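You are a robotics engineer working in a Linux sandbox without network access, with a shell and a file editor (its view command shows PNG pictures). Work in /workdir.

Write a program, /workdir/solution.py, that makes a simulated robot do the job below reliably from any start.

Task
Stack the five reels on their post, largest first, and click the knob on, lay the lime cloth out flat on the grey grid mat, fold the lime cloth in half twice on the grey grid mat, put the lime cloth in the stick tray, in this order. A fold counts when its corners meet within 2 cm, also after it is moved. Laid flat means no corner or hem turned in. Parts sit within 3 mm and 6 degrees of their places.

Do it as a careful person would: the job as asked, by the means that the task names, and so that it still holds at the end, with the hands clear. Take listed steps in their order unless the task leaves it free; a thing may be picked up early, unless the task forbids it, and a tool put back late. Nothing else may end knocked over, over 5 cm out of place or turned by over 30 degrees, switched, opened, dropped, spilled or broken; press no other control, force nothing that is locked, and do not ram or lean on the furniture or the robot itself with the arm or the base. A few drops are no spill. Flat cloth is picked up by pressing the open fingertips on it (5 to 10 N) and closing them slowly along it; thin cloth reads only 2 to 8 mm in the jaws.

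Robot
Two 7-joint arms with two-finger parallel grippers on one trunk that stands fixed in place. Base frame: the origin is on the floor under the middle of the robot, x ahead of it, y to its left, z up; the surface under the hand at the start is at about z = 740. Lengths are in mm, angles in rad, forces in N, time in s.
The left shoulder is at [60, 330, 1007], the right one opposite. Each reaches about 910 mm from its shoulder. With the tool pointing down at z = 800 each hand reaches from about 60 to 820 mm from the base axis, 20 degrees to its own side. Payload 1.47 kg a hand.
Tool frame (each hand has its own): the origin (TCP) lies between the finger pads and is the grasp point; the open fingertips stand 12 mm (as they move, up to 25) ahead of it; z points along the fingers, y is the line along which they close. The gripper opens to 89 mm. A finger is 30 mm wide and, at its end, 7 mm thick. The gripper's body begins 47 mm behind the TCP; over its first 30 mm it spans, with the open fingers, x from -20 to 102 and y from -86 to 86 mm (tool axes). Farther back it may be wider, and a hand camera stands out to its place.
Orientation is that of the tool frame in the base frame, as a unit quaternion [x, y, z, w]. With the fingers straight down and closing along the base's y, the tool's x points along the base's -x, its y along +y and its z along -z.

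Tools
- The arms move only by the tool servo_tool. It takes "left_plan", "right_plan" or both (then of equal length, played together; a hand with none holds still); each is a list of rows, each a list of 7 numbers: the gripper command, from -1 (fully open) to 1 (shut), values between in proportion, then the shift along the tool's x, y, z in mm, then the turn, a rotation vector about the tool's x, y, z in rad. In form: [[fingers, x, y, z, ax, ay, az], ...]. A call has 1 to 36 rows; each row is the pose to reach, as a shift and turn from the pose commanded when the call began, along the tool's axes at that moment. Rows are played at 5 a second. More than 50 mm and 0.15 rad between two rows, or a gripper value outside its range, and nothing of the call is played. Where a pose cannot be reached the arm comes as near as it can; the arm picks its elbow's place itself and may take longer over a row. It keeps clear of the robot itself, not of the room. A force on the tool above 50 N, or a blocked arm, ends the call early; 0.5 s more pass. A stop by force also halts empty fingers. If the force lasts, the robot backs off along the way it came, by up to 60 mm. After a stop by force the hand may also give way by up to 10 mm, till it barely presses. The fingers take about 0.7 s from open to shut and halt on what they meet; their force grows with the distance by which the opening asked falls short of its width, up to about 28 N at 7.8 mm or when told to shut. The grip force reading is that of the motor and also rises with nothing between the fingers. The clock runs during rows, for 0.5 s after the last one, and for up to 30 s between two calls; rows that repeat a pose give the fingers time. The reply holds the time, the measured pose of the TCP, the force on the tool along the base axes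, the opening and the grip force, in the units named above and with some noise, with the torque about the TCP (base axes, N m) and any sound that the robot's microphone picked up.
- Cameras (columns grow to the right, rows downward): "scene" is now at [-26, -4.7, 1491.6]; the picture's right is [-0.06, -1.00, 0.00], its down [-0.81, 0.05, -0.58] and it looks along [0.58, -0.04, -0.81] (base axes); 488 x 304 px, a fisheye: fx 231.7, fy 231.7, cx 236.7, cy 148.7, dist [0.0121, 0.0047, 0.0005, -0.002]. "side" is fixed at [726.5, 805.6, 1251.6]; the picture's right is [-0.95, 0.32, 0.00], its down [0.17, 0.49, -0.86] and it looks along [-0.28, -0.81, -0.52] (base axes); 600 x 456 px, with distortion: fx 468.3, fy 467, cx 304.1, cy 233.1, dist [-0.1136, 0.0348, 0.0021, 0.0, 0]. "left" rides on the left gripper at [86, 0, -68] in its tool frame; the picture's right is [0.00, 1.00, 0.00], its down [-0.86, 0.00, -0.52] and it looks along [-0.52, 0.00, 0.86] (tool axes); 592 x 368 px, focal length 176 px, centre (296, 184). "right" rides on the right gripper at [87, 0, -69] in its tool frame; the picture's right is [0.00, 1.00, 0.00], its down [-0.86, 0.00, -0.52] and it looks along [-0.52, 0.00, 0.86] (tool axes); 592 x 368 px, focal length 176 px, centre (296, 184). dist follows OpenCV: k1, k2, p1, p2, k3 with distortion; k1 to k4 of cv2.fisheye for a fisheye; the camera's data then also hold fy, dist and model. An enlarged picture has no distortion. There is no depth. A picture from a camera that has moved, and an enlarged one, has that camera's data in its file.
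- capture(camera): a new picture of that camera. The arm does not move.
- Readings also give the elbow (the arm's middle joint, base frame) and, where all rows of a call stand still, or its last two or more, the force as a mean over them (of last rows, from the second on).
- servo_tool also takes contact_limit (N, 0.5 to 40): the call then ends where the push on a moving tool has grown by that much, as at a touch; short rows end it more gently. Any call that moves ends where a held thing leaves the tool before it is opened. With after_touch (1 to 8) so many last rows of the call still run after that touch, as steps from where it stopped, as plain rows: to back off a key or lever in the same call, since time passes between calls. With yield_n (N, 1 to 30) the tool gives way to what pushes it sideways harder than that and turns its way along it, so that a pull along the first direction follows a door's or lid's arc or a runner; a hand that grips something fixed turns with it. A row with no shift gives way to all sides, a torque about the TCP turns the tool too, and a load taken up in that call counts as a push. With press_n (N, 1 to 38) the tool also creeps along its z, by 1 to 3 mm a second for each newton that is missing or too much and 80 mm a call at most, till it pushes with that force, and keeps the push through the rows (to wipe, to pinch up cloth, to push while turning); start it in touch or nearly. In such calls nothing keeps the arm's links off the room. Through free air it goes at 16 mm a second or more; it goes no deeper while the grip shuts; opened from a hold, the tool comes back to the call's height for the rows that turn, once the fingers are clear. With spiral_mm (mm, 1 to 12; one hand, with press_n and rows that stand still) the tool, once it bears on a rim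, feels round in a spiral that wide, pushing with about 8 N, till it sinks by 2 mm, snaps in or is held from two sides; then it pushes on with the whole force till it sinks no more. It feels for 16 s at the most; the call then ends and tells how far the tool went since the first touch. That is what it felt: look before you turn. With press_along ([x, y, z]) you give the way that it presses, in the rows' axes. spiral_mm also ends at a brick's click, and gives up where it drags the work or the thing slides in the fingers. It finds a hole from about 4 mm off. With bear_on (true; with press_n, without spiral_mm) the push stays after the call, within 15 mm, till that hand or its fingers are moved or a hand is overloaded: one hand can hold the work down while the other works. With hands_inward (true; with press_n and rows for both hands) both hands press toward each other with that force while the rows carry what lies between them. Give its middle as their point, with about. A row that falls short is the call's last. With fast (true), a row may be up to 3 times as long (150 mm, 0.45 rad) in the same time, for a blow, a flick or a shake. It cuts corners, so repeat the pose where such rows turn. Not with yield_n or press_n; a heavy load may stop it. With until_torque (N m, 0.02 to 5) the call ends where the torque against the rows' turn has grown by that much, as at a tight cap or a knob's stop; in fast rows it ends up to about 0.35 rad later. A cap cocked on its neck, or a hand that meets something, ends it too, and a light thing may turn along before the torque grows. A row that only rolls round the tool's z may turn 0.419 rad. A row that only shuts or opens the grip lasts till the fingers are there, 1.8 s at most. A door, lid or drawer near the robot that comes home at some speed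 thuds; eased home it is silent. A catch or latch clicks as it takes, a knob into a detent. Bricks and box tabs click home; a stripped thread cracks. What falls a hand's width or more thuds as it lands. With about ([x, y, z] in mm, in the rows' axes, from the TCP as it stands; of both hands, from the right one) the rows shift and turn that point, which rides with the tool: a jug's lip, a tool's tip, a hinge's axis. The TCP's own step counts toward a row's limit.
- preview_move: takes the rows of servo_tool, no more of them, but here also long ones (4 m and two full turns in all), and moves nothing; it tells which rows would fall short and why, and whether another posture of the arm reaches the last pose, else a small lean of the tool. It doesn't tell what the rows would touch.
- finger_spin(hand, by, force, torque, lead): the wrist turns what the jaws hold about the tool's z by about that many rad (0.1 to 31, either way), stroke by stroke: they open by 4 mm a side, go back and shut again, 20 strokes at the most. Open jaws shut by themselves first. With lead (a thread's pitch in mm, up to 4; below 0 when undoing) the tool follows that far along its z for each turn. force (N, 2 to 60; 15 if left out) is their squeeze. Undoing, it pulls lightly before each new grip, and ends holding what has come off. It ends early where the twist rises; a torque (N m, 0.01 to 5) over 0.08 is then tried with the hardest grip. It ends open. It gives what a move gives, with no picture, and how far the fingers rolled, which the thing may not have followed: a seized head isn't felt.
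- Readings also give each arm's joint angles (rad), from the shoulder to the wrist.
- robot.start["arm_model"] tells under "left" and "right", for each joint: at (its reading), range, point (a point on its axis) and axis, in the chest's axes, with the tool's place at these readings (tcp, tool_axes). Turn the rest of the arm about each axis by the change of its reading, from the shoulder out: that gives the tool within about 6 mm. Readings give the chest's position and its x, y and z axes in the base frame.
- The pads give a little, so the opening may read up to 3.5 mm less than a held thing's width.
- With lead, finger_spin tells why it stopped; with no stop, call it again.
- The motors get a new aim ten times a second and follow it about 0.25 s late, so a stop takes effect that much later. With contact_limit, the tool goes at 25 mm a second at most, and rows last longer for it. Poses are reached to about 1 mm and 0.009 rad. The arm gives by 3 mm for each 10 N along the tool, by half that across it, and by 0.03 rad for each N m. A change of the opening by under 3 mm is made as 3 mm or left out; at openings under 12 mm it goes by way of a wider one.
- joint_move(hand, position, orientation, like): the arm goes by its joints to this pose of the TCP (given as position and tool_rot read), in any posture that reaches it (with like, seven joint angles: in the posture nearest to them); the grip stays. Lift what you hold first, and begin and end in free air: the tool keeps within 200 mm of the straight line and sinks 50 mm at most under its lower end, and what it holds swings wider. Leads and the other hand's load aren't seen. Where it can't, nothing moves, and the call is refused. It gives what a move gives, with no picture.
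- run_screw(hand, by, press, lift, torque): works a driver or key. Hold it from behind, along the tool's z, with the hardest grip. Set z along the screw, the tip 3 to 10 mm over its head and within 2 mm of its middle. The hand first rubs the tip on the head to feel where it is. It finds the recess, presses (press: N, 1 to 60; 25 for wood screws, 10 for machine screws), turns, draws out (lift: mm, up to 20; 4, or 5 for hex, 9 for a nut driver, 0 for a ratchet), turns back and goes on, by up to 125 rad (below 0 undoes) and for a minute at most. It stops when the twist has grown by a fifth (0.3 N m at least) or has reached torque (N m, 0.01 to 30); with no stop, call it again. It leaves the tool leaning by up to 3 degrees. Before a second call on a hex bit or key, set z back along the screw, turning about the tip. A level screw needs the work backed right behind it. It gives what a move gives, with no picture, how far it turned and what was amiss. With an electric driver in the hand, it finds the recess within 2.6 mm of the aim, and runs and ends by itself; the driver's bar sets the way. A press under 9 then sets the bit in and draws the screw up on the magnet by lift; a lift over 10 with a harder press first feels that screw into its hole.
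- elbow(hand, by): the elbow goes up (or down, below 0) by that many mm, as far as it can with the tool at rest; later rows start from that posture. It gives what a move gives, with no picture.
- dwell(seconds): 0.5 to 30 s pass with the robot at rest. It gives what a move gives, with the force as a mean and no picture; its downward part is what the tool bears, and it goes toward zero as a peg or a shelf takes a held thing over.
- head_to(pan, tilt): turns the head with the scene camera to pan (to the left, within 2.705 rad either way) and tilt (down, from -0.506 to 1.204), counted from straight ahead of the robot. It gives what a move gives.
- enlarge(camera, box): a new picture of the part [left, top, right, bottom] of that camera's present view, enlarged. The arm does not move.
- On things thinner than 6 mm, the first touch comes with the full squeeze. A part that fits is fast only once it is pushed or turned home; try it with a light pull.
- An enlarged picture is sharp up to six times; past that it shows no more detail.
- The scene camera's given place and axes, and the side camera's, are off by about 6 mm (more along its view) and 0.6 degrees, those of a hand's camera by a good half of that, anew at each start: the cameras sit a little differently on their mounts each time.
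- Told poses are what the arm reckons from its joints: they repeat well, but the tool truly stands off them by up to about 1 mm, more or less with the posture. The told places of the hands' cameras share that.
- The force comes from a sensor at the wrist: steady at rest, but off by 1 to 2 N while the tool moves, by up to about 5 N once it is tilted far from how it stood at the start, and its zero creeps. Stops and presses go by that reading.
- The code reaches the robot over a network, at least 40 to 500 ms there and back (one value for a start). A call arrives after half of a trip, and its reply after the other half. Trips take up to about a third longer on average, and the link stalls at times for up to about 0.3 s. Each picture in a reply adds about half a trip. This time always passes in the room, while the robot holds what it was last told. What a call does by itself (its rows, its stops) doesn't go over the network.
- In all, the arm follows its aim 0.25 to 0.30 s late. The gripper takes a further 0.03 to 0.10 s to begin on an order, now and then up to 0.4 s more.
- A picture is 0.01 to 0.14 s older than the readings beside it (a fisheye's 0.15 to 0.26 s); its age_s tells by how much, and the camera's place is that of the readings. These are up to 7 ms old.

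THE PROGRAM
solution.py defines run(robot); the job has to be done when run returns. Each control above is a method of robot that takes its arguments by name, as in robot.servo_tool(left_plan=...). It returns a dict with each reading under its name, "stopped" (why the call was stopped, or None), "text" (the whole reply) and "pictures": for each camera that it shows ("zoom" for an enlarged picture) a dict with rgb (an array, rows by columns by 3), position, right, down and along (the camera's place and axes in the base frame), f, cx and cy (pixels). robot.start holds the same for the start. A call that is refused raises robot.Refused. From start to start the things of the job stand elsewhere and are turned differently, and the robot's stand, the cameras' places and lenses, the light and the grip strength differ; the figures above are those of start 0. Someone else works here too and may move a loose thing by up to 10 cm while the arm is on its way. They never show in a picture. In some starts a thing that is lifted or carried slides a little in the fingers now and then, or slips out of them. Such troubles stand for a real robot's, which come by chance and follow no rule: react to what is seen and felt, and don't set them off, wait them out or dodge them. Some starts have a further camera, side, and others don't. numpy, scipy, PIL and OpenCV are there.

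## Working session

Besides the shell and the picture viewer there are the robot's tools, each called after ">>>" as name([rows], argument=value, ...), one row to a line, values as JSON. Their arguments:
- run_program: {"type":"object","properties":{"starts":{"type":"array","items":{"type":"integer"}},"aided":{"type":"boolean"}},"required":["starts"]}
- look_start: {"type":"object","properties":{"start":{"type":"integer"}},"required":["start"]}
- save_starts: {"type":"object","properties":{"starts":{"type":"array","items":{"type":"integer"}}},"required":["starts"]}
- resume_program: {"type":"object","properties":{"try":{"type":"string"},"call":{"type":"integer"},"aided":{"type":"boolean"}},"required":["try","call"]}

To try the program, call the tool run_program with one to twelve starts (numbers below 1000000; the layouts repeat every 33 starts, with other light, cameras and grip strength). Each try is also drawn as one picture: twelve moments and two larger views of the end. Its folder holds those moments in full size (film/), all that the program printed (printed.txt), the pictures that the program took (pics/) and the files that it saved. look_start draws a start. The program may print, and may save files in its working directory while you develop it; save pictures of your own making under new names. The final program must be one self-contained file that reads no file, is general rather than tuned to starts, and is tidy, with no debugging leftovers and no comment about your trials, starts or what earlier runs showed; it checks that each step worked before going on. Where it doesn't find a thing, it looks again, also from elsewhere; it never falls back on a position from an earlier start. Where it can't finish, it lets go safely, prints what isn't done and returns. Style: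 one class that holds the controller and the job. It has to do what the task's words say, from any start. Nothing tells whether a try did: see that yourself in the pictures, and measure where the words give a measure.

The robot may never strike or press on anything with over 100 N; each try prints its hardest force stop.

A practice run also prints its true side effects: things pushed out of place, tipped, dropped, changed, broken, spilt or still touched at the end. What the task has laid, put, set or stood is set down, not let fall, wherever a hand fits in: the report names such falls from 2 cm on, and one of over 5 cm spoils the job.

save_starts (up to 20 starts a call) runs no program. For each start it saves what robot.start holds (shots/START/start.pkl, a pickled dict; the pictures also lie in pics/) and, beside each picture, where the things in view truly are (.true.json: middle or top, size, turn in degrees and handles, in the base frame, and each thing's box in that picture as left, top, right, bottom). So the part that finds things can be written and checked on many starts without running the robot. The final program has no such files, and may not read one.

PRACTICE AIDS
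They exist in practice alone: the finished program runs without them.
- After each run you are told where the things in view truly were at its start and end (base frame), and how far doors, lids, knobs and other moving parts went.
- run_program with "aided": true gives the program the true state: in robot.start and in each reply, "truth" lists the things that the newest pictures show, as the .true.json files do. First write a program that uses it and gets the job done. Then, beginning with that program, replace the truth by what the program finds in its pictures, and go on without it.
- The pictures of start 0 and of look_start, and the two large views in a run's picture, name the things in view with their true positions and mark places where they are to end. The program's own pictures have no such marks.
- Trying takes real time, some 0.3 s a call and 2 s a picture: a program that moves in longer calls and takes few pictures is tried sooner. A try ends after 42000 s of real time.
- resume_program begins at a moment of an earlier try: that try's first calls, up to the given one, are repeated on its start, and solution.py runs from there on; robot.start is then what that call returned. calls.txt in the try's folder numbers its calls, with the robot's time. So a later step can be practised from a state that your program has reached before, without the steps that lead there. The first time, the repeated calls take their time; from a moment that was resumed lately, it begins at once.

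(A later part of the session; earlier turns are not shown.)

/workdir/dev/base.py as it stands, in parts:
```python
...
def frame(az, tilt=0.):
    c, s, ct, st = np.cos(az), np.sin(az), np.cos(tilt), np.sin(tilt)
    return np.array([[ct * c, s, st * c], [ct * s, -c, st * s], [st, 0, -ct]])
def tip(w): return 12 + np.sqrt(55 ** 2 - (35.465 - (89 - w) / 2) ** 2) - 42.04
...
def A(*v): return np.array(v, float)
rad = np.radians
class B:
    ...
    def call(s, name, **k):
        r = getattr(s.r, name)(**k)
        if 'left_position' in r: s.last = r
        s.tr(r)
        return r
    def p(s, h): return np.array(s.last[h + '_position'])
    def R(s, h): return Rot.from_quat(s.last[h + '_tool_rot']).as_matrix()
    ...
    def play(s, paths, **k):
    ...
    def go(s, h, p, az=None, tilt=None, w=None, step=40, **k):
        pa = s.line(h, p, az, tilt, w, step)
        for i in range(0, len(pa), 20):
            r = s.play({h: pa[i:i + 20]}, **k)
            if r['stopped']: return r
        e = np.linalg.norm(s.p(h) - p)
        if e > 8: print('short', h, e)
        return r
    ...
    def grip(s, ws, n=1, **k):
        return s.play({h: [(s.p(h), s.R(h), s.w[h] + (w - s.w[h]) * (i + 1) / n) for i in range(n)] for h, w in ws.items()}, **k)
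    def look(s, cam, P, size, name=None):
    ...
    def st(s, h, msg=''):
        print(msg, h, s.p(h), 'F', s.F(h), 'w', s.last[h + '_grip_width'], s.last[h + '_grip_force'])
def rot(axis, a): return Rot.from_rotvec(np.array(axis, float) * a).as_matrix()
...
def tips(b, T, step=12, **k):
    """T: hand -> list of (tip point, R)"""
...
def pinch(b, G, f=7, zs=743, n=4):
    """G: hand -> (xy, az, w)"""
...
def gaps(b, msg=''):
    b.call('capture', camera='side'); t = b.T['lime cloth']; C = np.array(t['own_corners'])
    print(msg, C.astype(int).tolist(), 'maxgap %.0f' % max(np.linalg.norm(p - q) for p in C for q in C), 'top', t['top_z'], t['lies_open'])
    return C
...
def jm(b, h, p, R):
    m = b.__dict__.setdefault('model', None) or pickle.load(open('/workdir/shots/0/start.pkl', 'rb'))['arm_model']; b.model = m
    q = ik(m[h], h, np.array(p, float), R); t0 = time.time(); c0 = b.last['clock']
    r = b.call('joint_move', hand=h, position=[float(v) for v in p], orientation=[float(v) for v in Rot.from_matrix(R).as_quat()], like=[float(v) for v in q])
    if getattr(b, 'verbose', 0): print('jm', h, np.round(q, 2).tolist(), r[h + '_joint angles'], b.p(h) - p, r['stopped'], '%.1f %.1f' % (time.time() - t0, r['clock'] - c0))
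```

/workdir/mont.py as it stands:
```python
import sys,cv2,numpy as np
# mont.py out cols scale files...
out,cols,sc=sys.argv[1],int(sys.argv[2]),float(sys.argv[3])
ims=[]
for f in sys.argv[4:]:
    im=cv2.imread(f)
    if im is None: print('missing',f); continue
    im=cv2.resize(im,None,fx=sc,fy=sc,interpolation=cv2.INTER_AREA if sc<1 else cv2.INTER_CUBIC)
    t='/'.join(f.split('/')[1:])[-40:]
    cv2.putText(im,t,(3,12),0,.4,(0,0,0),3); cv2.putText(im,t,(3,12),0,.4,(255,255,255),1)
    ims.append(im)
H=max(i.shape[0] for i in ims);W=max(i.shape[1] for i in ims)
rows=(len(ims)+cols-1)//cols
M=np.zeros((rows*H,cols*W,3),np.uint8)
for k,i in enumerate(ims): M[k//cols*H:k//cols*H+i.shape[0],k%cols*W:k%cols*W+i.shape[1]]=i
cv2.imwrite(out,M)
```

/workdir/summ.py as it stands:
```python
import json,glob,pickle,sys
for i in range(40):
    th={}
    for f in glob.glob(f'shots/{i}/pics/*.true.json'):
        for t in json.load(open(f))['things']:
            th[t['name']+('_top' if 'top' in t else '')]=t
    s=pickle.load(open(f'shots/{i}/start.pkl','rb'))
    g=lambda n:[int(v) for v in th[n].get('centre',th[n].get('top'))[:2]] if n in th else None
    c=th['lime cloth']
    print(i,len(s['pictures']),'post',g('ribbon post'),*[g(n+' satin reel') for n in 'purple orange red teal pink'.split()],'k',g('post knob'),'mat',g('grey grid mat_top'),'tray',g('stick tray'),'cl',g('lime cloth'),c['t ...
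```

```bash
cd /workdir && cat dev/base.py && ls dev runs
```

```text
import time, pickle, os
import numpy as np
import cv2
from scipy.spatial.transform import Rotation as Rot
from PIL import Image
np.set_printoptions(precision=1, suppress=True, linewidth=200)
SH = {'left': np.array([60., 330, 1007]), 'right': np.array([60., -330, 1007])}
def frame(az, tilt=0.):
    c, s, ct, st = np.cos(az), np.sin(az), np.cos(tilt), np.sin(tilt)
    return np.array([[ct * c, s, st * c], [ct * s, -c, st * s], [st, 0, -ct]])
def tip(w): return 12 + np.sqrt(55 ** 2 - (35.465 - (89 - w) / 2) ** 2) - 42.04
def wrap(a): return (a + np.pi) % (2 * np.pi) - np.pi
def A(*v): return np.array(v, float)
rad = np.radians
class B:
    def __init__(s, robot):
        s.r = robot; s.last = robot.start; s.w = {h: robot.start[h + '_grip_width'] for h in SH}; s.n = 0
        for h in SH:
            if s.w[h] < 10: s.w[h] = 0
        s.T = {}; s.tr(robot.start)
    def tr(s, r):
        for t in r.get('truth', []): s.T[t['name'] + ('_top' if 'top' in t else '')] = t
    def call(s, name, **k):
        r = getattr(s.r, name)(**k)
        if 'left_position' in r: s.last = r
        s.tr(r)
        return r
    def p(s, h): return np.array(s.last[h + '_position'])
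    def R(s, h): return Rot.from_quat(s.last[h + '_tool_rot']).as_matrix()
    def F(s, h): return np.array(s.last[h + '_ft_force'])
    def azt(s, h):
        R = s.R(h); az = np.arctan2(R[0, 1], -R[1, 1])
        return az, np.arctan2(R[0, 2] * np.cos(az) + R[1, 2] * np.sin(az), -R[2, 2])
    def play(s, paths, **k):
        n = max(len(v) for v in paths.values())
        for i0 in range(0, n, 36):
            plan = {}
            for h, pa in paths.items():
                pa = pa + [pa[-1]] * (n - len(pa))
                p0, R0 = s.p(h), s.R(h)
                plan[h + '_plan'] = [[float(np.clip(1 - w / 44.5, -1, 1))] + [float(v) for v in R0.T @ (p - p0)] + [float(v) for v in Rot.from_matrix(R0.T @ R).as_rotvec()] for p, R, w in pa[i0:i0 + 36]]
                s.w[h] = pa[i0:i0 + 36][-1][2]
            r = s.call('servo_tool', **plan, **k)
            if r['stopped']: print('STOP', r['stopped'][:70]); break
        return r
    def line(s, h, p, az=None, tilt=None, w=None, step=40, n=None):
        p0 = s.p(h); a0, t0 = s.azt(h); p = np.array(p, float)
        az = a0 if az is None else az; tilt = t0 if tilt is None else tilt; w = s.w[h] if w is None else w
        radial = lambda q: np.arctan2(*(q - SH[h])[1::-1])
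        sg = 1 if h == 'right' else -1
        rel = lambda a, q: wrap(a - radial(q) - sg * .4) + sg * .4 + radial(q)
        a0, az = rel(a0, p0), rel(az, p)
        n = n or int(max(np.linalg.norm(p - p0) / step, np.hypot(az - a0, tilt - t0) / .13)) + 1
        return [(p0 + (p - p0) * u, frame(a0 + (az - a0) * u, t0 + (tilt - t0) * u), w) for u in np.arange(1, n + 1) / n]
    def go(s, h, p, az=None, tilt=None, w=None, step=40, **k):
        pa = s.line(h, p, az, tilt, w, step)
        for i in range(0, len(pa), 20):
            r = s.play({h: pa[i:i + 20]}, **k)
            if r['stopped']: return r
        e = np.linalg.norm(s.p(h) - p)
        if e > 8: print('short', h, e)
        return r
    def go2(s, pl, pr, step=30, **k):
        n = int(max(np.linalg.norm(s.p('left') - pl), np.linalg.norm(s.p('right') - pr)) / step) + 1
        return s.play({'left': s.line('left', pl, n=n), 'right': s.line('right', pr, n=n)}, **k)
    def grip(s, ws, n=1, **k):
        return s.play({h: [(s.p(h), s.R(h), s.w[h] + (w - s.w[h]) * (i + 1) / n) for i in range(n)] for h, w in ws.items()}, **k)
    def look(s, cam, P, size, name=None):
        c = s.r.start['pictures'].get(cam) if cam == 'side' else None
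        if c is None: c = s.call('capture', camera=cam)['pictures'][cam]
        d = np.array(P, float) - c['position']
        x, y, z = d @ c['right'], d @ c['down'], d @ c['along']
        k = 1 / z
        if c.get('model') == 'fisheye': k = np.arctan2(np.hypot(x, y), z) / np.hypot(x, y)
        u, v, half = c['cx'] + c['f'] * x * k, c['cy'] + c['f'] * y * k, c['f'] * size / 2 / np.linalg.norm(d)
        H, W = c['rgb'].shape[:2]
        z = s.call('enlarge', camera=cam, box=[int(max(u - half, 0)), int(max(v - half * .7, 0)), int(min(u + half, W)), int(min(v + half * .7, H))])['pictures']['zoom']
        s.n += 1
        Image.fromarray(z['rgb']).save(f'v{s.n:02d}_{name}.png')
        return z
    def snap(s, cam, name):
        c = s.call('capture', camera=cam)['pictures'][cam]; s.n += 1
        Image.fromarray(c['rgb']).save(f'v{s.n:02d}_{name}.png')
        return c
    def cloth(s, msg=''):
        t = s.T['lime cloth']; print(msg, 'cloth', np.array(t['own_corners']).astype(int).tolist(), t['top_z'], t['lies_open'], 't', s.last['clock'])
        return np.array(t['own_corners'])
    def st(s, h, msg=''):
        print(msg, h, s.p(h), 'F', s.F(h), 'w', s.last[h + '_grip_width'], s.last[h + '_grip_force'])
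def rot(axis, a): return Rot.from_rotvec(np.array(axis, float) * a).as_matrix()
def seg(p0, R0, p1, R1, w, n):
    rv = Rot.from_matrix(R0.T @ R1).as_rotvec()
    return [(p0 + (p1 - p0) * u, R0 @ Rot.from_rotvec(rv * u).as_matrix(), w) for u in np.arange(1, n + 1) / n]
def tips(b, T, step=12, **k):
    """T: hand -> list of (tip point, R)"""
    cur = {h: (b.p(h) + b.R(h)[:, 2] * tip(b.w[h]), b.R(h)) for h in T}
    paths = {h: [] for h in T}
    for i in range(len(next(iter(T.values())))):
        n = int(max(max(np.linalg.norm(T[h][i][0] - cur[h][0]) / step, Rot.from_matrix(cur[h][1].T @ T[h][i][1]).magnitude() / .1) for h in T)) + 1
        for h in T:
            paths[h] += [(p - R[:, 2] * tip(w), R, w) for p, R, w in seg(*cur[h], *T[h][i], b.w[h], n)]
            cur[h] = T[h][i]
    r = b.play(paths, **k)
    for h in T:
        e = b.p(h) - paths[h][-1][0]
        if np.linalg.norm(e) > 8: print('off', h, e)
    return r
def pinch(b, G, f=7, zs=743, n=4):
    """G: hand -> (xy, az, w)"""
    for h, (xy, az, w) in G.items():
        b.go(h, [xy[0], xy[1], max(870, b.p(h)[2])], az, 0, w)
        b.go(h, [xy[0], xy[1], zs + tip(w) + 2])
    b.grip({h: g[2] for h, g in G.items()}, 4, press_n=f)
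    for h in G: b.st(h, 'press')
    b.play({h: [(b.p(h), b.R(h), q) for q in list(np.linspace(g[2], 14, n + 1)[1:]) + [0, 0]] for h, g in G.items()}, press_n=f)
    for h in G: b.st(h, 'shut')
def truth(b, msg=''):
    b.call('capture', camera='side'); return b.cloth(msg)
def gaps(b, msg=''):
    b.call('capture', camera='side'); t = b.T['lime cloth']; C = np.array(t['own_corners'])
    print(msg, C.astype(int).tolist(), 'maxgap %.0f' % max(np.linalg.norm(p - q) for p in C for q in C), 'top', t['top_z'], t['lies_open'])
    return C
def fk(m, q):
    R = np.eye(3); t = np.zeros(3); ax = []; pt = []
    for a, p, d in zip(m['axis'], m['point'], np.array(q) - m['at']):
        a = np.array(a) / np.linalg.norm(a); p = np.array(p)
        ax.append(R @ a); pt.append(R @ p + t)
        Q = cv2.Rodrigues(a * d)[0]
        t = R @ (p - Q @ p) + t; R = R @ Q
    return R @ m['tcp'] + t + [0, 0, 1007], R @ np.array(m['tool_axes']).T, np.array(ax), np.array(pt) + [0, 0, 1007]
def ik(m, h, p, R):
    sg = 1 if h == 'right' else -1
    w = p - 247 * R[:, 2] - SH[h]; az = np.arctan2(w[1], w[0])
    q = np.array([sg * az, .4, 0, 1.8, 0, .9, sg * wrap(np.arctan2(R[0, 1], -R[1, 1]) - az) * -1])
    lo, hi = np.array(m['range']).T
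    for i in range(80):
        pc, Rc, ax, pt = fk(m, q)
        e = np.r_[(p - pc) / 300, Rot.from_matrix(R @ Rc.T).as_rotvec()]
        J = np.vstack([np.cross(ax, pc - pt).T / 300, ax.T]); J[:, 2] = 0
        dq = J.T @ np.linalg.solve(J @ J.T + 1e-3 * np.eye(6), e)
        q = np.clip(q + dq * min(1, .4 / max(np.abs(dq).max(), 1e-9)), lo, hi); q[3] = max(q[3], .45)
        if np.linalg.norm(e) < 1e-3: return q
    return None
def jm(b, h, p, R):
    m = b.__dict__.setdefault('model', None) or pickle.load(open('/workdir/shots/0/start.pkl', 'rb'))['arm_model']; b.model = m
    q = ik(m[h], h, np.array(p, float), R); t0 = time.time(); c0 = b.last['clock']
    r = b.call('joint_move', hand=h, position=[float(v) for v in p], orientation=[float(v) for v in Rot.from_matrix(R).as_quat()], like=[float(v) for v in q])
    if getattr(b, 'verbose', 0): print('jm', h, np.round(q, 2).tolist(), r[h + '_joint angles'], b.p(h) - p, r['stopped'], '%.1f %.1f' % (time.time() - t0, r['clock'] - c0))
dev:
base.py
e1.py
e10.py
e11.py
e2.py
e3.py
e4.py
e5.py
e6.py
e7.py
e8.py
e9.py
t.py

runs:
003_start0
004_start0
005_start0
006_start0
007_start0
008_start0
009_start0
010_start0
011_start0
012_start0
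013_start0
014_start0
015_start0
016_start0
017_start0
018_start0
```

```bash
cd /workdir && cat dev/e5.py && echo ------- && cat dev/e8.py && echo ------ && cat dev/e11.py && python3 summ.py 2>/dev/null | head -80; nproc
```

```text
def run(robot):
    b = B(robot); t0 = time.time()
    C = b.cloth()
    ex = (C[3] - C[0]); ex[2] = 0; ex /= np.linalg.norm(ex); ey = A(-ex[1], ex[0], 0)
    a = np.arctan2(ex[1], ex[0])
    pinch(b, {'left': ((C[0] + C[3]) / 2 - ey * 28, a + np.pi / 2, 40), 'right': ((C[1] + C[2]) / 2 + ey * 28, a - np.pi / 2, 40)})
    for h in SH: b.look(h, b.p(h) - [0, 0, 20], 140, 'shut')
    P = {h: b.p(h) * A(1, 1, 0) + A(0, 0, 743) for h in SH}; R = {h: b.R(h) for h in SH}
    truth(b)
    Rt = {h: rot(ey, rad(-15)) @ R[h] for h in SH}
    tips(b, {h: [(P[h] + A(0, 0, 60), R[h]), (P[h] + A(0, 0, 150), Rt[h])] for h in SH})
    for h in SH: b.st(h, 'up')
    b.look('side', [660, -50, 800], 500, 'up'); C = truth(b, 'up')
    tips(b, {h: [(P[h] + A(0, 0, 150) + ex * 40, Rt[h]), (P[h] + A(0, 0, 115), Rt[h]), (P[h] + A(0, 0, 70) - ex * 50, Rt[h])] for h in SH})
    b.look('side', [620, -50, 780], 400, 'mid'); truth(b, 'mid')
    Rt = {h: rot(ey, rad(-30)) @ R[h] for h in SH}
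    tips(b, {h: [(P[h] + A(0, 0, 30) - ex * 100, Rt[h]), (P[h] + A(0, 0, 14) - ex * 130, Rt[h])] for h in SH})
    b.look('side', [620, -50, 780], 400, 'end'); truth(b, 'end')
    for h in SH: b.st(h, 'end'); b.look(h, b.p(h) - [0, 0, 20], 140, 'end')
    b.grip({h: 24 for h in SH}, 1)
    tips(b, {h: [(b.p(h) + b.R(h)[:, 2] * (tip(24) - 90), b.R(h))] for h in SH})
    b.look('side', [620, -50, 780], 400, 'rel'); C = truth(b, 'rel')
    b.look('scene', [620, -50, 780], 400, 'rel')
    print(time.time() - t0)
-------
def run(robot):
    b = B(robot); t0 = time.time()
    b.call('capture', camera='side'); C = np.array(b.T['lime cloth']['own_corners'])
    ey = (C[0] + C[3] - C[1] - C[2]); ey[2] = 0; ey /= np.linalg.norm(ey); ex = A(ey[1], -ey[0], 0)
    a = np.arctan2(ex[1], ex[0])
    tips(b, {'left': [(A(450, 250, 900), frame(rad(45)))], 'right': [(A(450, -300, 950), frame(rad(0)))]}, step=40)
    h = 'left'
    M = C.mean(0) - ex * INSET
    pinch(b, {h: (M, a, W)}, zs=745, f=FORCE, n=N)
    b.call('dwell', seconds=.5); b.st(h, 'held')
    b.look(h, b.p(h) - [0, 0, 20], 120, 'shut')
    P = b.p(h) * A(1, 1, 0) + A(0, 0, 743); R = b.R(h)
    R1 = rot(ey, rad(-TILT)) @ R
    H = 150 - W / 2
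    tips(b, {h: [(P + A(0, 0, 60), R), (P + A(0, 0, H + UP), R1)]})
    b.st(h, 'up')
    b.look('side', [620, -50, 820], 350, 'up'); gaps(b, 'up')
    d = ey; n = np.cross([0, 0, 1], d)
    tips(b, {h: [(P + A(0, 0, H + UP) - d * 70, rot(n, rad(20)) @ R1), (P + A(0, 0, H) - d * 50, rot(n, rad(25)) @ R1), (P + A(0, 0, H - 40) - d * 10, rot(n, rad(35)) @ R)]})
    b.look('side', [600, -50, 780], 350, 'mid'); gaps(b, 'mid')
    Rt = rot(n, rad(50)) @ R
    tips(b, {h: [(P + A(0, 0, 35) + d * 35, Rt), (P + A(0, 0, 20) + d * 65, Rt)]})
    b.grip({h: 20}, 1)
    tips(b, {h: [(b.p(h) + b.R(h)[:, 2] * (tip(24) - 140), b.R(h))]})
    gaps(b, 'rel')
    b.look('scene', [600, -50, 750], 300, 'rel')
    print(time.time() - t0)
------
def run(robot):
    b = B(robot); h = 'left'
    def show(r): print([l for l in r['text'].split('\n') if not l.startswith(('right', 'chest', 'head', 'left_elbow', 'left_torque', 'clock'))])
    show(robot.start)
    b.call('capture', camera='side'); C = np.array(b.T['lime cloth']['own_corners'])
    ey = (C[0] + C[3] - C[1] - C[2]); ey[2] = 0; ey /= np.linalg.norm(ey); ex = A(ey[1], -ey[0], 0)
    a = np.arctan2(ex[1], ex[0]); M = C.mean(0) - ex * 40; print(M, a)
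    show(b.go(h, [M[0], M[1], 810], a, 0, 36))
    show(b.go(h, [M[0], M[1], 770]))
0 4 post [324, 98] [602, -403] [531, 229] [585, -292] [460, 216] [362, -7] k [659, -323] mat [635, -55] tray [735, 290] cl [669, -48] 745.0 1.0
1 4 post [320, 19] [489, -420] [509, 211] [342, -217] [457, 135] [877, -324] k [602, -418] mat [635, -155] tray [695, 172] cl [573, -147] 745.0 1.0
2 4 post [384, -170] [307, -349] [490, 60] [589, -554] [443, 199] [457, -470] k [522, -535] mat [635, -205] tray [724, 145] cl [649, -202] 744.0 1.0
3 4 post [318, 161] [535, -385] [374, -50] [377, -178] [489, 247] [544, -313] k [877, -278] mat [635, -55] tray [666, 278] cl [628, -20] 745.0 1.0
4 4 post [370, 16] [389, -351] [294, 137] [364, -437] [494, 170] [770, -414] k [595, -442] mat [635, -155] tray [718, 174] cl [602, -122] 745.0 1.0
5 4 post [408, 219] [378, -79] [379, 120] [580, -289] [470, 330] [663, -311] k [464, -327] mat [635, -55] tray [662, 279] cl [646, -69] 745.0 1.0
6 4 post [398, -103] [788, -332] [409, 265] [673, -346] [427, 341] [486, -306] k [426, -321] mat [635, -55] tray [697, 289] cl [629, -31] 744.0 1.0
7 4 post [380, 125] [544, -413] [396, 324] [418, -192] [319, 295] [690, -275] k [479, -295] mat [635, -55] tray [597, 295] cl [647, -50] 745.0 1.0
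8 4 post [460, 185] [621, -325] [367, 30] [489, -325] [468, 303] [399, -233] k [751, -301] mat [635, -55] tray [675, 275] cl [650, -61] 745.0 1.0
9 4 post [397, 255] [553, -371] [419, 4] [310, -262] [595, 181] [894, -367] k [711, -328] mat [685, -105] tray [765, 238] cl [724, -100] 745.0 1.0
10 4 post [490, 196] [881, -187] [434, 331] [532, -321] [381, 236] [328, -296] k [612, -310] mat [635, -55] tray [695, 291] cl [673, -8] 762.0 1.0
11 4 post [400, -76] [562, -356] [384, 322] [415, -263] [472, 186] [523, -429] k [574, -419] mat [635, -55] tray [666, 280] cl [633, -75] 745.0 1.0
12 4 post [369, 263] [910, -260] [368, 34] [574, -345] [465, 340] [588, -447] k [501, -344] mat [635, -55] tray [674, 273] cl [661, -49] 745.0 1.0
13 4 post [399, -134] [419, -249] [417, 132] [515, -453] [464, 47] [789, -433] k [406, -320] mat [685, -155] tray [713, 173] cl [667, -174] 745.0 1.0
14 4 post [432, -61] [720, -356] [491, 296] [445, -195] [407, 168] [396, -300] k [638, -350] mat [685, -55] tray [715, 250] cl [672, -57] 784.0 0.45
15 4 post [496, 49] [361, -335] [366, 72] [579, -579] [358, -22] [446, -433] k [632, -435] mat [635, -205] tray [732, 137] cl [601, -227] 745.0 1.0
16 4 post [441, 197] [856, -390] [402, 66] [355, -183] [544, 325] [520, -343] k [662, -358] mat [685, -105] tray [766, 254] cl [739, -88] 745.0 1.0
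17 4 post [361, -120] [393, -262] [491, 93] [664, -471] [390, 224] [461, -257] k [433, -359] mat [685, -205] tray [739, 141] cl [677, -177] 745.0 1.0
18 4 post [446, -254] [573, -582] [359, -8] [705, -574] [565, 114] [472, -477] k [585, -464] mat [685, -255] tray [735, 70] cl [689, -234] 745.0 1.0
19 4 post [381, -161] [400, -346] [400, 155] [386, -506] [487, 138] [623, -517] k [659, -446] mat [635, -205] tray [733, 136] cl [635, -229] 745.0 1.0
20 4 post [435, 60] [653, -374] [523, 171] [356, -84] [445, 289] [861, -256] k [352, -408] mat [635, -105] tray None cl [658, -146] 745.0 1.0
21 4 post [347, 21] [508, -354] [338, 195] [355, -192] [517, 346] [639, -334] k [577, -296] mat [635, -55] tray [736, 294] cl [607, -84] 745.0 1.0
22 4 post [395, -245] [550, -499] [385, -111] [405, -333] [381, 47] [481, -330] k [720, -520] mat [685, -255] tray [773, 78] cl [691, -236] 745.0 1.0
23 4 post [498, 167] [648, -529] [436, -114] [330, -198] [410, 65] [701, -427] k [373, -319] mat [635, -155] tray [689, 183] cl [638, -185] 745.0 1.0
24 4 post [403, 239] [418, -137] [428, 348] [392, -28] [502, 220] [402, -341] k [612, -297] mat [635, -55] tray None cl [647, -66] 745.0 1.0
25 4 post [421, 17] [843, -373] [486, 150] [452, -397] [374, 204] [459, -284] k [685, -377] mat [685, -105] tray [731, 225] cl [698, -117] 745.0 1.0
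26 4 post [398, -158] [882, -304] [383, 9] [321, -265] [494, 87] [550, -495] k [729, -546] mat [635, -205] tray [676, 125] cl [655, -234] 745.0 1.0
27 4 post [396, -38] [541, -501] [464, 53] [727, -457] [432, 162] [394, -276] k [580, -425] mat [635, -205] tray [657, 69] cl [622, -207] 784.0 0.45
28 4 post [381, -201] [841, -571] [320, -40] [899, -433] [495, 13] [768, -547] k [696, -520] mat [635, -255] tray [665, 82] cl [671, -199] 744.0 1.0
29 4 post [392, -116] [568, -551] [402, -4] [398, -257] [495, 47] [496, -475] k [902, -314] mat [635, -205] tray [687, 145] cl [683, -212] 745.0 1.0
30 4 post [320, 111] [639, -431] [483, 193] [316, -353] [500, 93] [910, -239] k [376, -368] mat [635, -155] tray None cl [630, -120] 745.0 1.0
31 4 post [545, 182] [739, -493] [403, 109] [575, -569] [537, 75] [432, -204] k [442, -432] mat [685, -205] tray None cl [716, -242] 745.0 1.0
32 4 post [347, -137] [556, -634] [523, 72] [402, -248] [391, -22] [353, -329] k [417, -426] mat [635, -255] tray [742, 65] cl [610, -283] 745.0 1.0
33 4 post [324, 98] [602, -403] [531, 229] [585, -292] [460, 216] [362, -7] k [659, -323] mat [635, -55] tray None cl [669, -48] 745.0 1.0
34 4 post [320, 19] [489, -420] [509, 211] [342, -217] [457, 135] [877, -324] k [602, -418] mat [635, -155] tray [695, 172] cl [573, -147] 745.0 1.0
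35 4 post [384, -170] [307, -349] [490, 60] [589, -554] [443, 199] [457, -470] k [522, -535] mat [635, -205] tray None cl [649, -202] 744.0 1.0
36 4 post [318, 161] [535, -385] [374, -50] [377, -178] [489, 247] [544, -313] k [877, -278] mat [635, -55] tray [666, 278] cl [628, -20] 745.0 1.0
37 4 post [370, 16] [388, -351] [294, 137] [364, -437] [494, 170] [770, -415] k [595, -443] mat [635, -155] tray [718, 174] cl [602, -122] 745.0 1.0
38 4 post [408, 219] [378, -79] [379, 120] [580, -288] [470, 330] [663, -311] k [464, -327] mat [635, -55] tray [662, 279] cl [646, -68] 745.0 1.0
39 4 post [398, -103] [788, -332] [409, 265] [673, -346] [427, 341] [486, -306] k [426, -321] mat [635, -55] tray [697, 289] cl [629, -31] 744.0 1.0
2
```

View /workdir/start0/pics/000_scene.png

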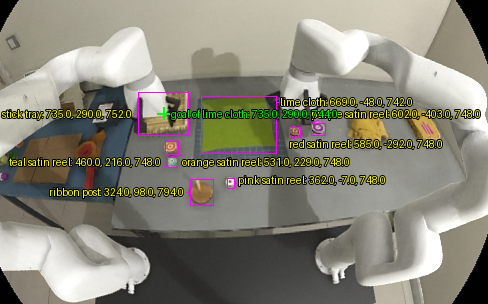

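View /workdir/start0/pics/000_side.png

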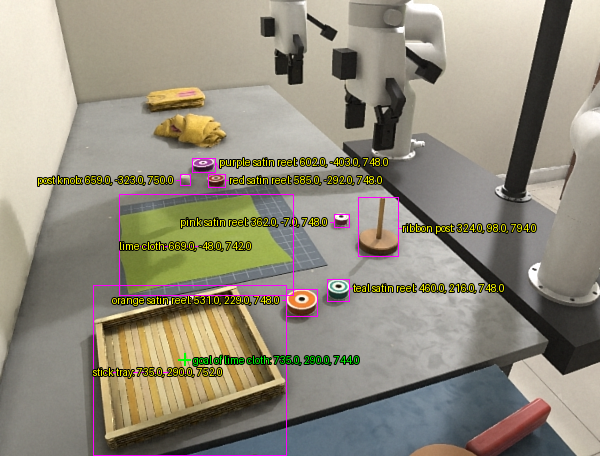

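```bash
cd /workdir && ls shots/0 shots/0/pics && python3 -c "
import json
d=json.load(open('shots/0/pics/000_scene.true.json'))
print(json.dumps(d)[:6000])"
```

```text
shots/0:
pics
start.pkl

shots/0/pics:
000_left.json
000_left.png
000_left.true.json
000_right.json
000_right.png
000_right.true.json
000_scene.json
000_scene.png
000_scene.true.json
000_side.json
000_side.png
000_side.true.json
{"time_s": 0.0, "things": [{"name": "ribbon post", "centre": [324.0, 98.0, 794.0], "size": [80.0, 80.0, 108.0], "yaw": 93.0, "tilt": 0, "foot_top_z": [740.0, 848.0], "box": [190, 179, 213, 205]}, {"name": "purple satin reel", "centre": [602.0, -403.0, 748.0], "size": [58.0, 57.0, 16.0], "yaw": -164.0, "tilt": 0, "foot_top_z": [740.0, 756.0], "box": [311, 123, 325, 135]}, {"name": "orange satin reel", "centre": [531.0, 229.0, 748.0], "size": [51.0, 50.0, 16.0], "yaw": 4.0, "tilt": 0, "foot_top_z": [740.0, 756.0], "box": [165, 141, 178, 154]}, {"name": "red satin reel", "centre": [585.0, -292.0, 748.0], "size": [44.0, 43.0, 16.0], "yaw": 173.0, "tilt": 0, "foot_top_z": [740.0, 756.0], "box": [289, 127, 300, 137]}, {"name": "teal satin reel", "centre": [460.0, 216.0, 748.0], "size": [37.0, 36.0, 16.0], "yaw": -11.0, "tilt": 0, "foot_top_z": [740.0, 756.0], "box": [167, 157, 177, 167]}, {"name": "pink satin reel", "centre": [362.0, -7.0, 748.0], "size": [30.0, 29.0, 16.0], "yaw": -25.0, "tilt": 0, "foot_top_z": [740.0, 756.0], "box": [227, 178, 234, 188]}, {"name": "post knob", "centre": [659.0, -323.0, 750.0], "size": [24.0, 24.0, 20.0], "yaw": 85.0, "tilt": 0, "foot_top_z": [740.0, 760.0]}, {"name": "lime cloth", "centre": [669.0, -48.0, 742.0], "corners": [[505.0, 102.0, 743.0], [520.0, -200.0, 743.0], [823.0, -191.0, 743.0], [808.0, 111.0, 745.0]], "top_z": 745.0, "own_corners":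 [[505.0, 102.0, 743.0], [520.0, -200.0, 743.0], [823.0, -191.0, 743.0], [808.0, 111.0, 745.0]], "lies_open": 1.0, "box": [201, 96, 276, 153]}, {"name": "grey grid mat", "top": [635.0, -55.0, 742.0], "size": [372.0, 372.0], "yaw": 90.0}, {"name": "stick tray", "top": [735.0, 290.0, 744.0], "size": [208.0, 208.0], "yaw": -85.0}, {"name": "stick tray", "centre": [735.0, 290.0, 752.0], "size": [230.0, 230.0, 24.0], "yaw": -85.0, "tilt": 0, "foot_top_z": [740.0, 764.0], "box": [138, 92, 188, 135]}]}
```

```bash
cd /workdir && cat > dev/e12.py <<'EOF'
def run(robot):
    b = B(robot); t0 = time.time(); b.verbose = 1
    b.call('capture', camera='side'); C = np.array(b.T['lime cloth']['own_corners'])
    ey = (C[0] + C[3] - C[1] - C[2]); ey[2] = 0; ey /= np.linalg.norm(ey); ex = A(ey[1], -ey[0], 0)
    a = np.arctan2(ex[1], ex[0])
    h = 'right'
    M = C.mean(0) - ex * INSET
    jm(b, 'left', A(400, 330, 1000), frame(rad(0)))
    jm(b, h, A(M[0], M[1], 872), frame(a))
    pinch(b, {h: (M, a, W)}, zs=745, f=FORCE, n=N)
    b.call('dwell', seconds=.5); b.st(h, 'held')
    b.look(h, b.p(h) - [0, 0, 20], 120, 'shut')
    P = b.p(h) * A(1, 1, 0) + A(0, 0, 743); R = b.R(h)
    R1 = rot(ey, rad(TILT)) @ R
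    H = 150 - W / 2
    tips(b, {h: [(P + A(0, 0, 60), R), (P + A(0, 0, H + UP), R1)]})
    b.st(h, 'up')
    b.look('side', [620, -50, 820], 350, 'up'); gaps(b, 'up')
    d = -ey; n = np.cross([0, 0, 1], d)
    tips(b, {h: [(P + A(0, 0, H + UP) - d * 70, rot(n, rad(15)) @ R1), (P + A(0, 0, H) - d * 50, rot(n, rad(20)) @ R1), (P + A(0, 0, H - 40) - d * 10, rot(n, rad(25)) @ R)]})
    b.look('side', [600, -50, 780], 350, 'mid'); gaps(b, 'mid')
    Rt = rot(n, rad(35)) @ R
    tips(b, {h: [(P + A(0, 0, 35) + d * 35, Rt), (P + A(0, 0, 16) + d * 75, Rt)]})
    b.look('side', [600, -50, 780], 350, 'end')
    b.grip({h: 24}, 1)
    tips(b, {h: [(b.p(h) + b.R(h)[:, 2] * (tip(24) - 140), b.R(h))]})
    gaps(b, 'rel')
    b.look('side', [600, -50, 750], 300, 'rel')
    b.look('scene', [600, -50, 750], 300, 'rel')
    print(time.time() - t0)
EOF
(cat dev/base.py; echo "INSET,W,FORCE,N,TILT,UP=24,50,8,5,0,30"; cat dev/e12.py) > solution.py
```

```text
(no output)
```

>>> resume_program(try="008_start0", call=32, aided=true)

```text
start 0: the program ran to its end; ended at 103 s after 28 calls; force stops 0; side effects: none; picture: runs/019_start0/film.png
truly, at the start (base frame, mm): ribbon post middle [324.0, 98.0, 794.0], turned 93.0 degrees; purple satin reel middle [602.0, -403.0, 748.0], turned -164.0 degrees; orange satin reel middle [531.0, 229.0, 748.0], turned 4.0 degrees; red satin reel middle [585.0, -292.0, 748.0], turned 173.0 degrees; teal satin reel middle [460.0, 216.0, 748.0], turned -11.0 degrees; pink satin reel middle [362.0, -7.0, 748.0], turned -25.0 degrees; post knob middle [659.0, -323.0, 750.0], turned 85.0 degrees; lime cloth middle [669.0, -48.0, 742.0], its own corners [[505.0, 102.0, 743.0], [520.0, -200.0, 743.0], [823.0, -191.0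, 743.0], [808.0, 111.0, 745.0]], 100% lying open; grey grid mat top [635.0, -55.0, 742.0], turned 90.0 degrees; stick tray top [735.0, 290.0, 744.0], turned -85.0 degrees; stick tray middle [735.0, 290.0, 752.0], turned -85.0 degrees
truly, at the end (base frame, mm): ribbon post middle [324.0, 98.0, 794.0], turned 93.0 degrees; purple satin reel middle [602.0, -403.0, 748.0], turned -164.0 degrees; orange satin reel middle [531.0, 229.0, 748.0], turned 4.0 degrees; red satin reel middle [585.0, -292.0, 748.0], turned 173.0 degrees; teal satin reel middle [460.0, 216.0, 748.0], turned -11.0 degrees; pink satin reel middle [362.0, -7.0, 748.0], turned -25.0 degrees; post knob middle [659.0, -323.0, 750.0], turned 85.0 degrees; lime cloth middle [633.0, -59.0, 756.0], its own corners [[663.0, 88.0, 743.0], [694.0, -192.0, 746.0], [649.0, 4.0, 744.0], [661.0, 6.0, 743.0]], 27% lying open; grey grid mat top [635.0, -55.0, 742.0], turned 90.0 degrees; stick tray top [735.0, 290.0, 744.0], turned -85.0 degrees; red tape gun middle [466.0, 594.0, 769.0], turned 10.0 degrees; stick tray middle [735.0, 290.0, 752.0], turned -85.0 degrees; shipping label middle [702.0, 575.0, 815.0], turned -90.0 degrees
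jm left [-0.0, -0.46, 0.0, 2.39, -0.0, 1.22, -0.0] [0.002, -0.466, 0.0, 2.389, -0.003, 1.218, 0.007] [-0.3  0.2  0.4] None 2.2 4.3
jm right [0.46, 0.72, 0.0, 1.29, 0.0, 1.13, 0.39] [0.457, 0.71, 0.003, 1.302, -0.002, 1.124, 0.393] [-0.1 -0.4 -0.2] None 1.7 2.8
press right [644.7 -40.7 766.8] F [-1.1 -1.3  7.8] w 50.4 1.5
shut right [645.8 -40.4 768.7] F [-0.2 -1.1  8.3] w 2.1 28.1
held right [645.8 -40.4 768.7] F [-0.1 -1.1  8.6] w 2.1 28.1
up right [644.1 -41.  916.1] F [ 0.6 -0.2 -0.1] w 2.1 28.0
up [[674, 100, 743], [692, -172, 743], [654, -43, 756], [665, -35, 756]] maxgap 273 top 908.0 0.28
mid [[674, 101, 743], [692, -172, 746], [654, 21, 744], [657, 32, 744]] maxgap 274 top 841.0 0.28
rel [[663, 88, 743], [694, -192, 746], [649, 4, 744], [661, 6, 743]] maxgap 282 top 798.0 0.27
115.26437568664551
```

```bash
cd /workdir && ls runs/019_start0 && python3 mont.py pics/m.png 2 1 runs/019_start0/v01*.png runs/019_start0/v02*.png
```

```text
calls.txt
film
film.png
pics
printed.txt
solution.py
v01_shut.png
v02_up.png
v03_mid.png
v04_end.png
v05_rel.png
v06_rel.png
```

View /workdir/pics/m.png

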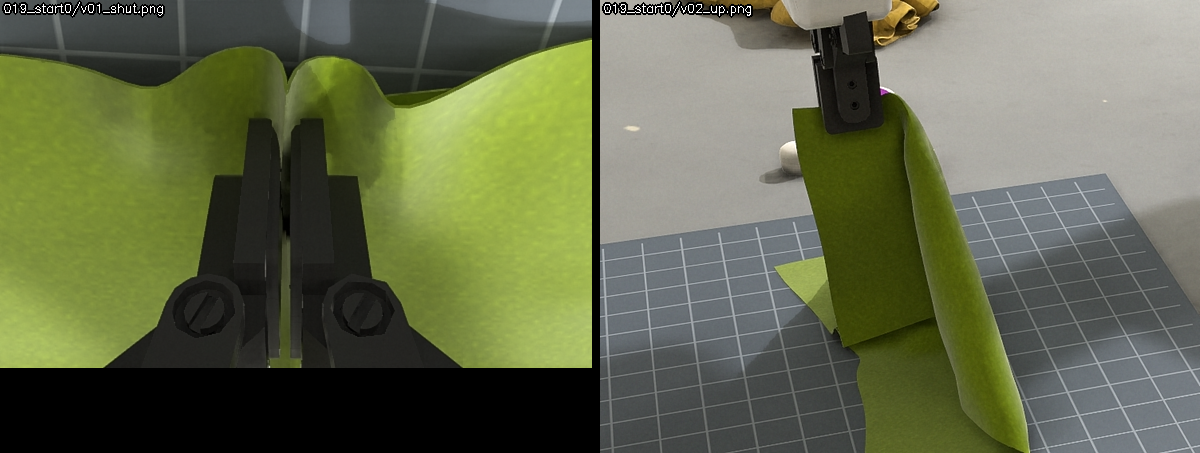

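```bash
cd /workdir
cat > dev/e13.py <<'EOF'
def run(robot):
    b = B(robot); t0 = time.time()
    b.call('capture', camera='side'); C = np.array(b.T['lime cloth']['own_corners'])
    ey = (C[0] + C[3] - C[1] - C[2]); ey[2] = 0; ey /= np.linalg.norm(ey); ex = A(ey[1], -ey[0], 0)
    a = np.arctan2(ex[1], ex[0])
    h = 'right'
    jm(b, 'left', A(400, 330, 1000), frame(rad(0)))
    first = True
    for off, inset, W, f, n in TR:
        M = C.mean(0) - ex * inset + ey * off
        if first: jm(b, h, A(M[0], M[1], 830), frame(a)); first = False
        b.go(h, [M[0], M[1], 810], a, 0, W)
        b.go(h, [M[0], M[1], 746 + tip(W) + 2])
        b.grip({h: W}, 4, press_n=f)
        b.play({h: [(b.p(h), b.R(h), q) for q in list(np.linspace(W, 14, n + 1)[1:]) + [0, 0, 0]]}, press_n=f)
        print((off, inset, W, f, n), 'w', b.last[h + '_grip_width'], b.last[h + '_grip_force'], b.p(h))
        b.look(h, b.p(h) - [0, 0, 20] + ex * 10, 100, 'shut')
        b.grip({h: 24}, 1)
        b.go(h, b.p(h) + [0, 0, 50])
    print(time.time() - t0)
EOF
(cat dev/base.py; echo "TR=[(-95,3,60,10,6),(95,3,60,10,6),(0,3,60,10,6)]"; cat dev/e13.py) > solution.py
```

```text
(no output)
```

>>> resume_program(try="008_start0", call=32, aided=true)

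```text
start 0: the program ran to its end; ended at 110 s after 27 calls; force stops 0; side effects: none; picture: runs/020_start0/film.png
truly, at the start (base frame, mm): ribbon post middle [324.0, 98.0, 794.0], turned 93.0 degrees; purple satin reel middle [602.0, -403.0, 748.0], turned -164.0 degrees; orange satin reel middle [531.0, 229.0, 748.0], turned 4.0 degrees; red satin reel middle [585.0, -292.0, 748.0], turned 173.0 degrees; teal satin reel middle [460.0, 216.0, 748.0], turned -11.0 degrees; pink satin reel middle [362.0, -7.0, 748.0], turned -25.0 degrees; post knob middle [659.0, -323.0, 750.0], turned 85.0 degrees; lime cloth middle [669.0, -48.0, 742.0], its own corners [[505.0, 102.0, 743.0], [520.0, -200.0, 743.0], [823.0, -191.0, 743.0], [808.0, 111.0, 745.0]], 100% lying open; grey grid mat top [635.0, -55.0, 742.0], turned 90.0 degrees; stick tray top [735.0, 290.0, 744.0], turned -85.0 degrees; stick tray middle [735.0, 290.0, 752.0], turned -85.0 degrees
truly, at the end (base frame, mm): ribbon post middle [324.0, 98.0, 794.0], turned 93.0 degrees; purple satin reel middle [602.0, -403.0, 748.0], turned -164.0 degrees; orange satin reel middle [531.0, 229.0, 748.0], turned 4.0 degrees; red satin reel middle [585.0, -292.0, 748.0], turned 173.0 degrees; teal satin reel middle [460.0, 216.0, 748.0], turned -11.0 degrees; pink satin reel middle [362.0, -7.0, 748.0], turned -25.0 degrees; post knob middle [659.0, -323.0, 750.0], turned 85.0 degrees; lime cloth middle [623.0, -39.0, 746.0], its own corners [[689.0, 98.0, 743.0], [707.0, -153.0, 743.0], [714.0, -155.0, 744.0], [698.0, 80.0, 743.0]], 48% lying open; grey grid mat top [635.0, -55.0, 742.0], turned 90.0 degrees; stick tray top [735.0, 290.0, 744.0], turned -85.0 degrees; stick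 tray middle [735.0, 290.0, 752.0], turned -85.0 degrees; red tape gun middle [466.0, 594.0, 769.0], turned 10.0 degrees; shipping label middle [702.0, 575.0, 815.0], turned -90.0 degrees
(-95, 3, 60, 10, 6) w 10.8 26.0 [ 673.6 -134.9  769.3]
short right 9.198912979260097
(95, 3, 60, 10, 6) w 3.8 3.4 [660.8  56.9 769.1]
short right 11.09008566242844
(0, 3, 60, 10, 6) w 10.8 25.9 [667.9 -39.1 769.1]
short right 8.552777326693398
114.51276206970215
```

```bash
cd /workdir && python3 mont.py pics/m.png 3 0.8 runs/020_start0/v0*.png
```

```text
(no output)
```

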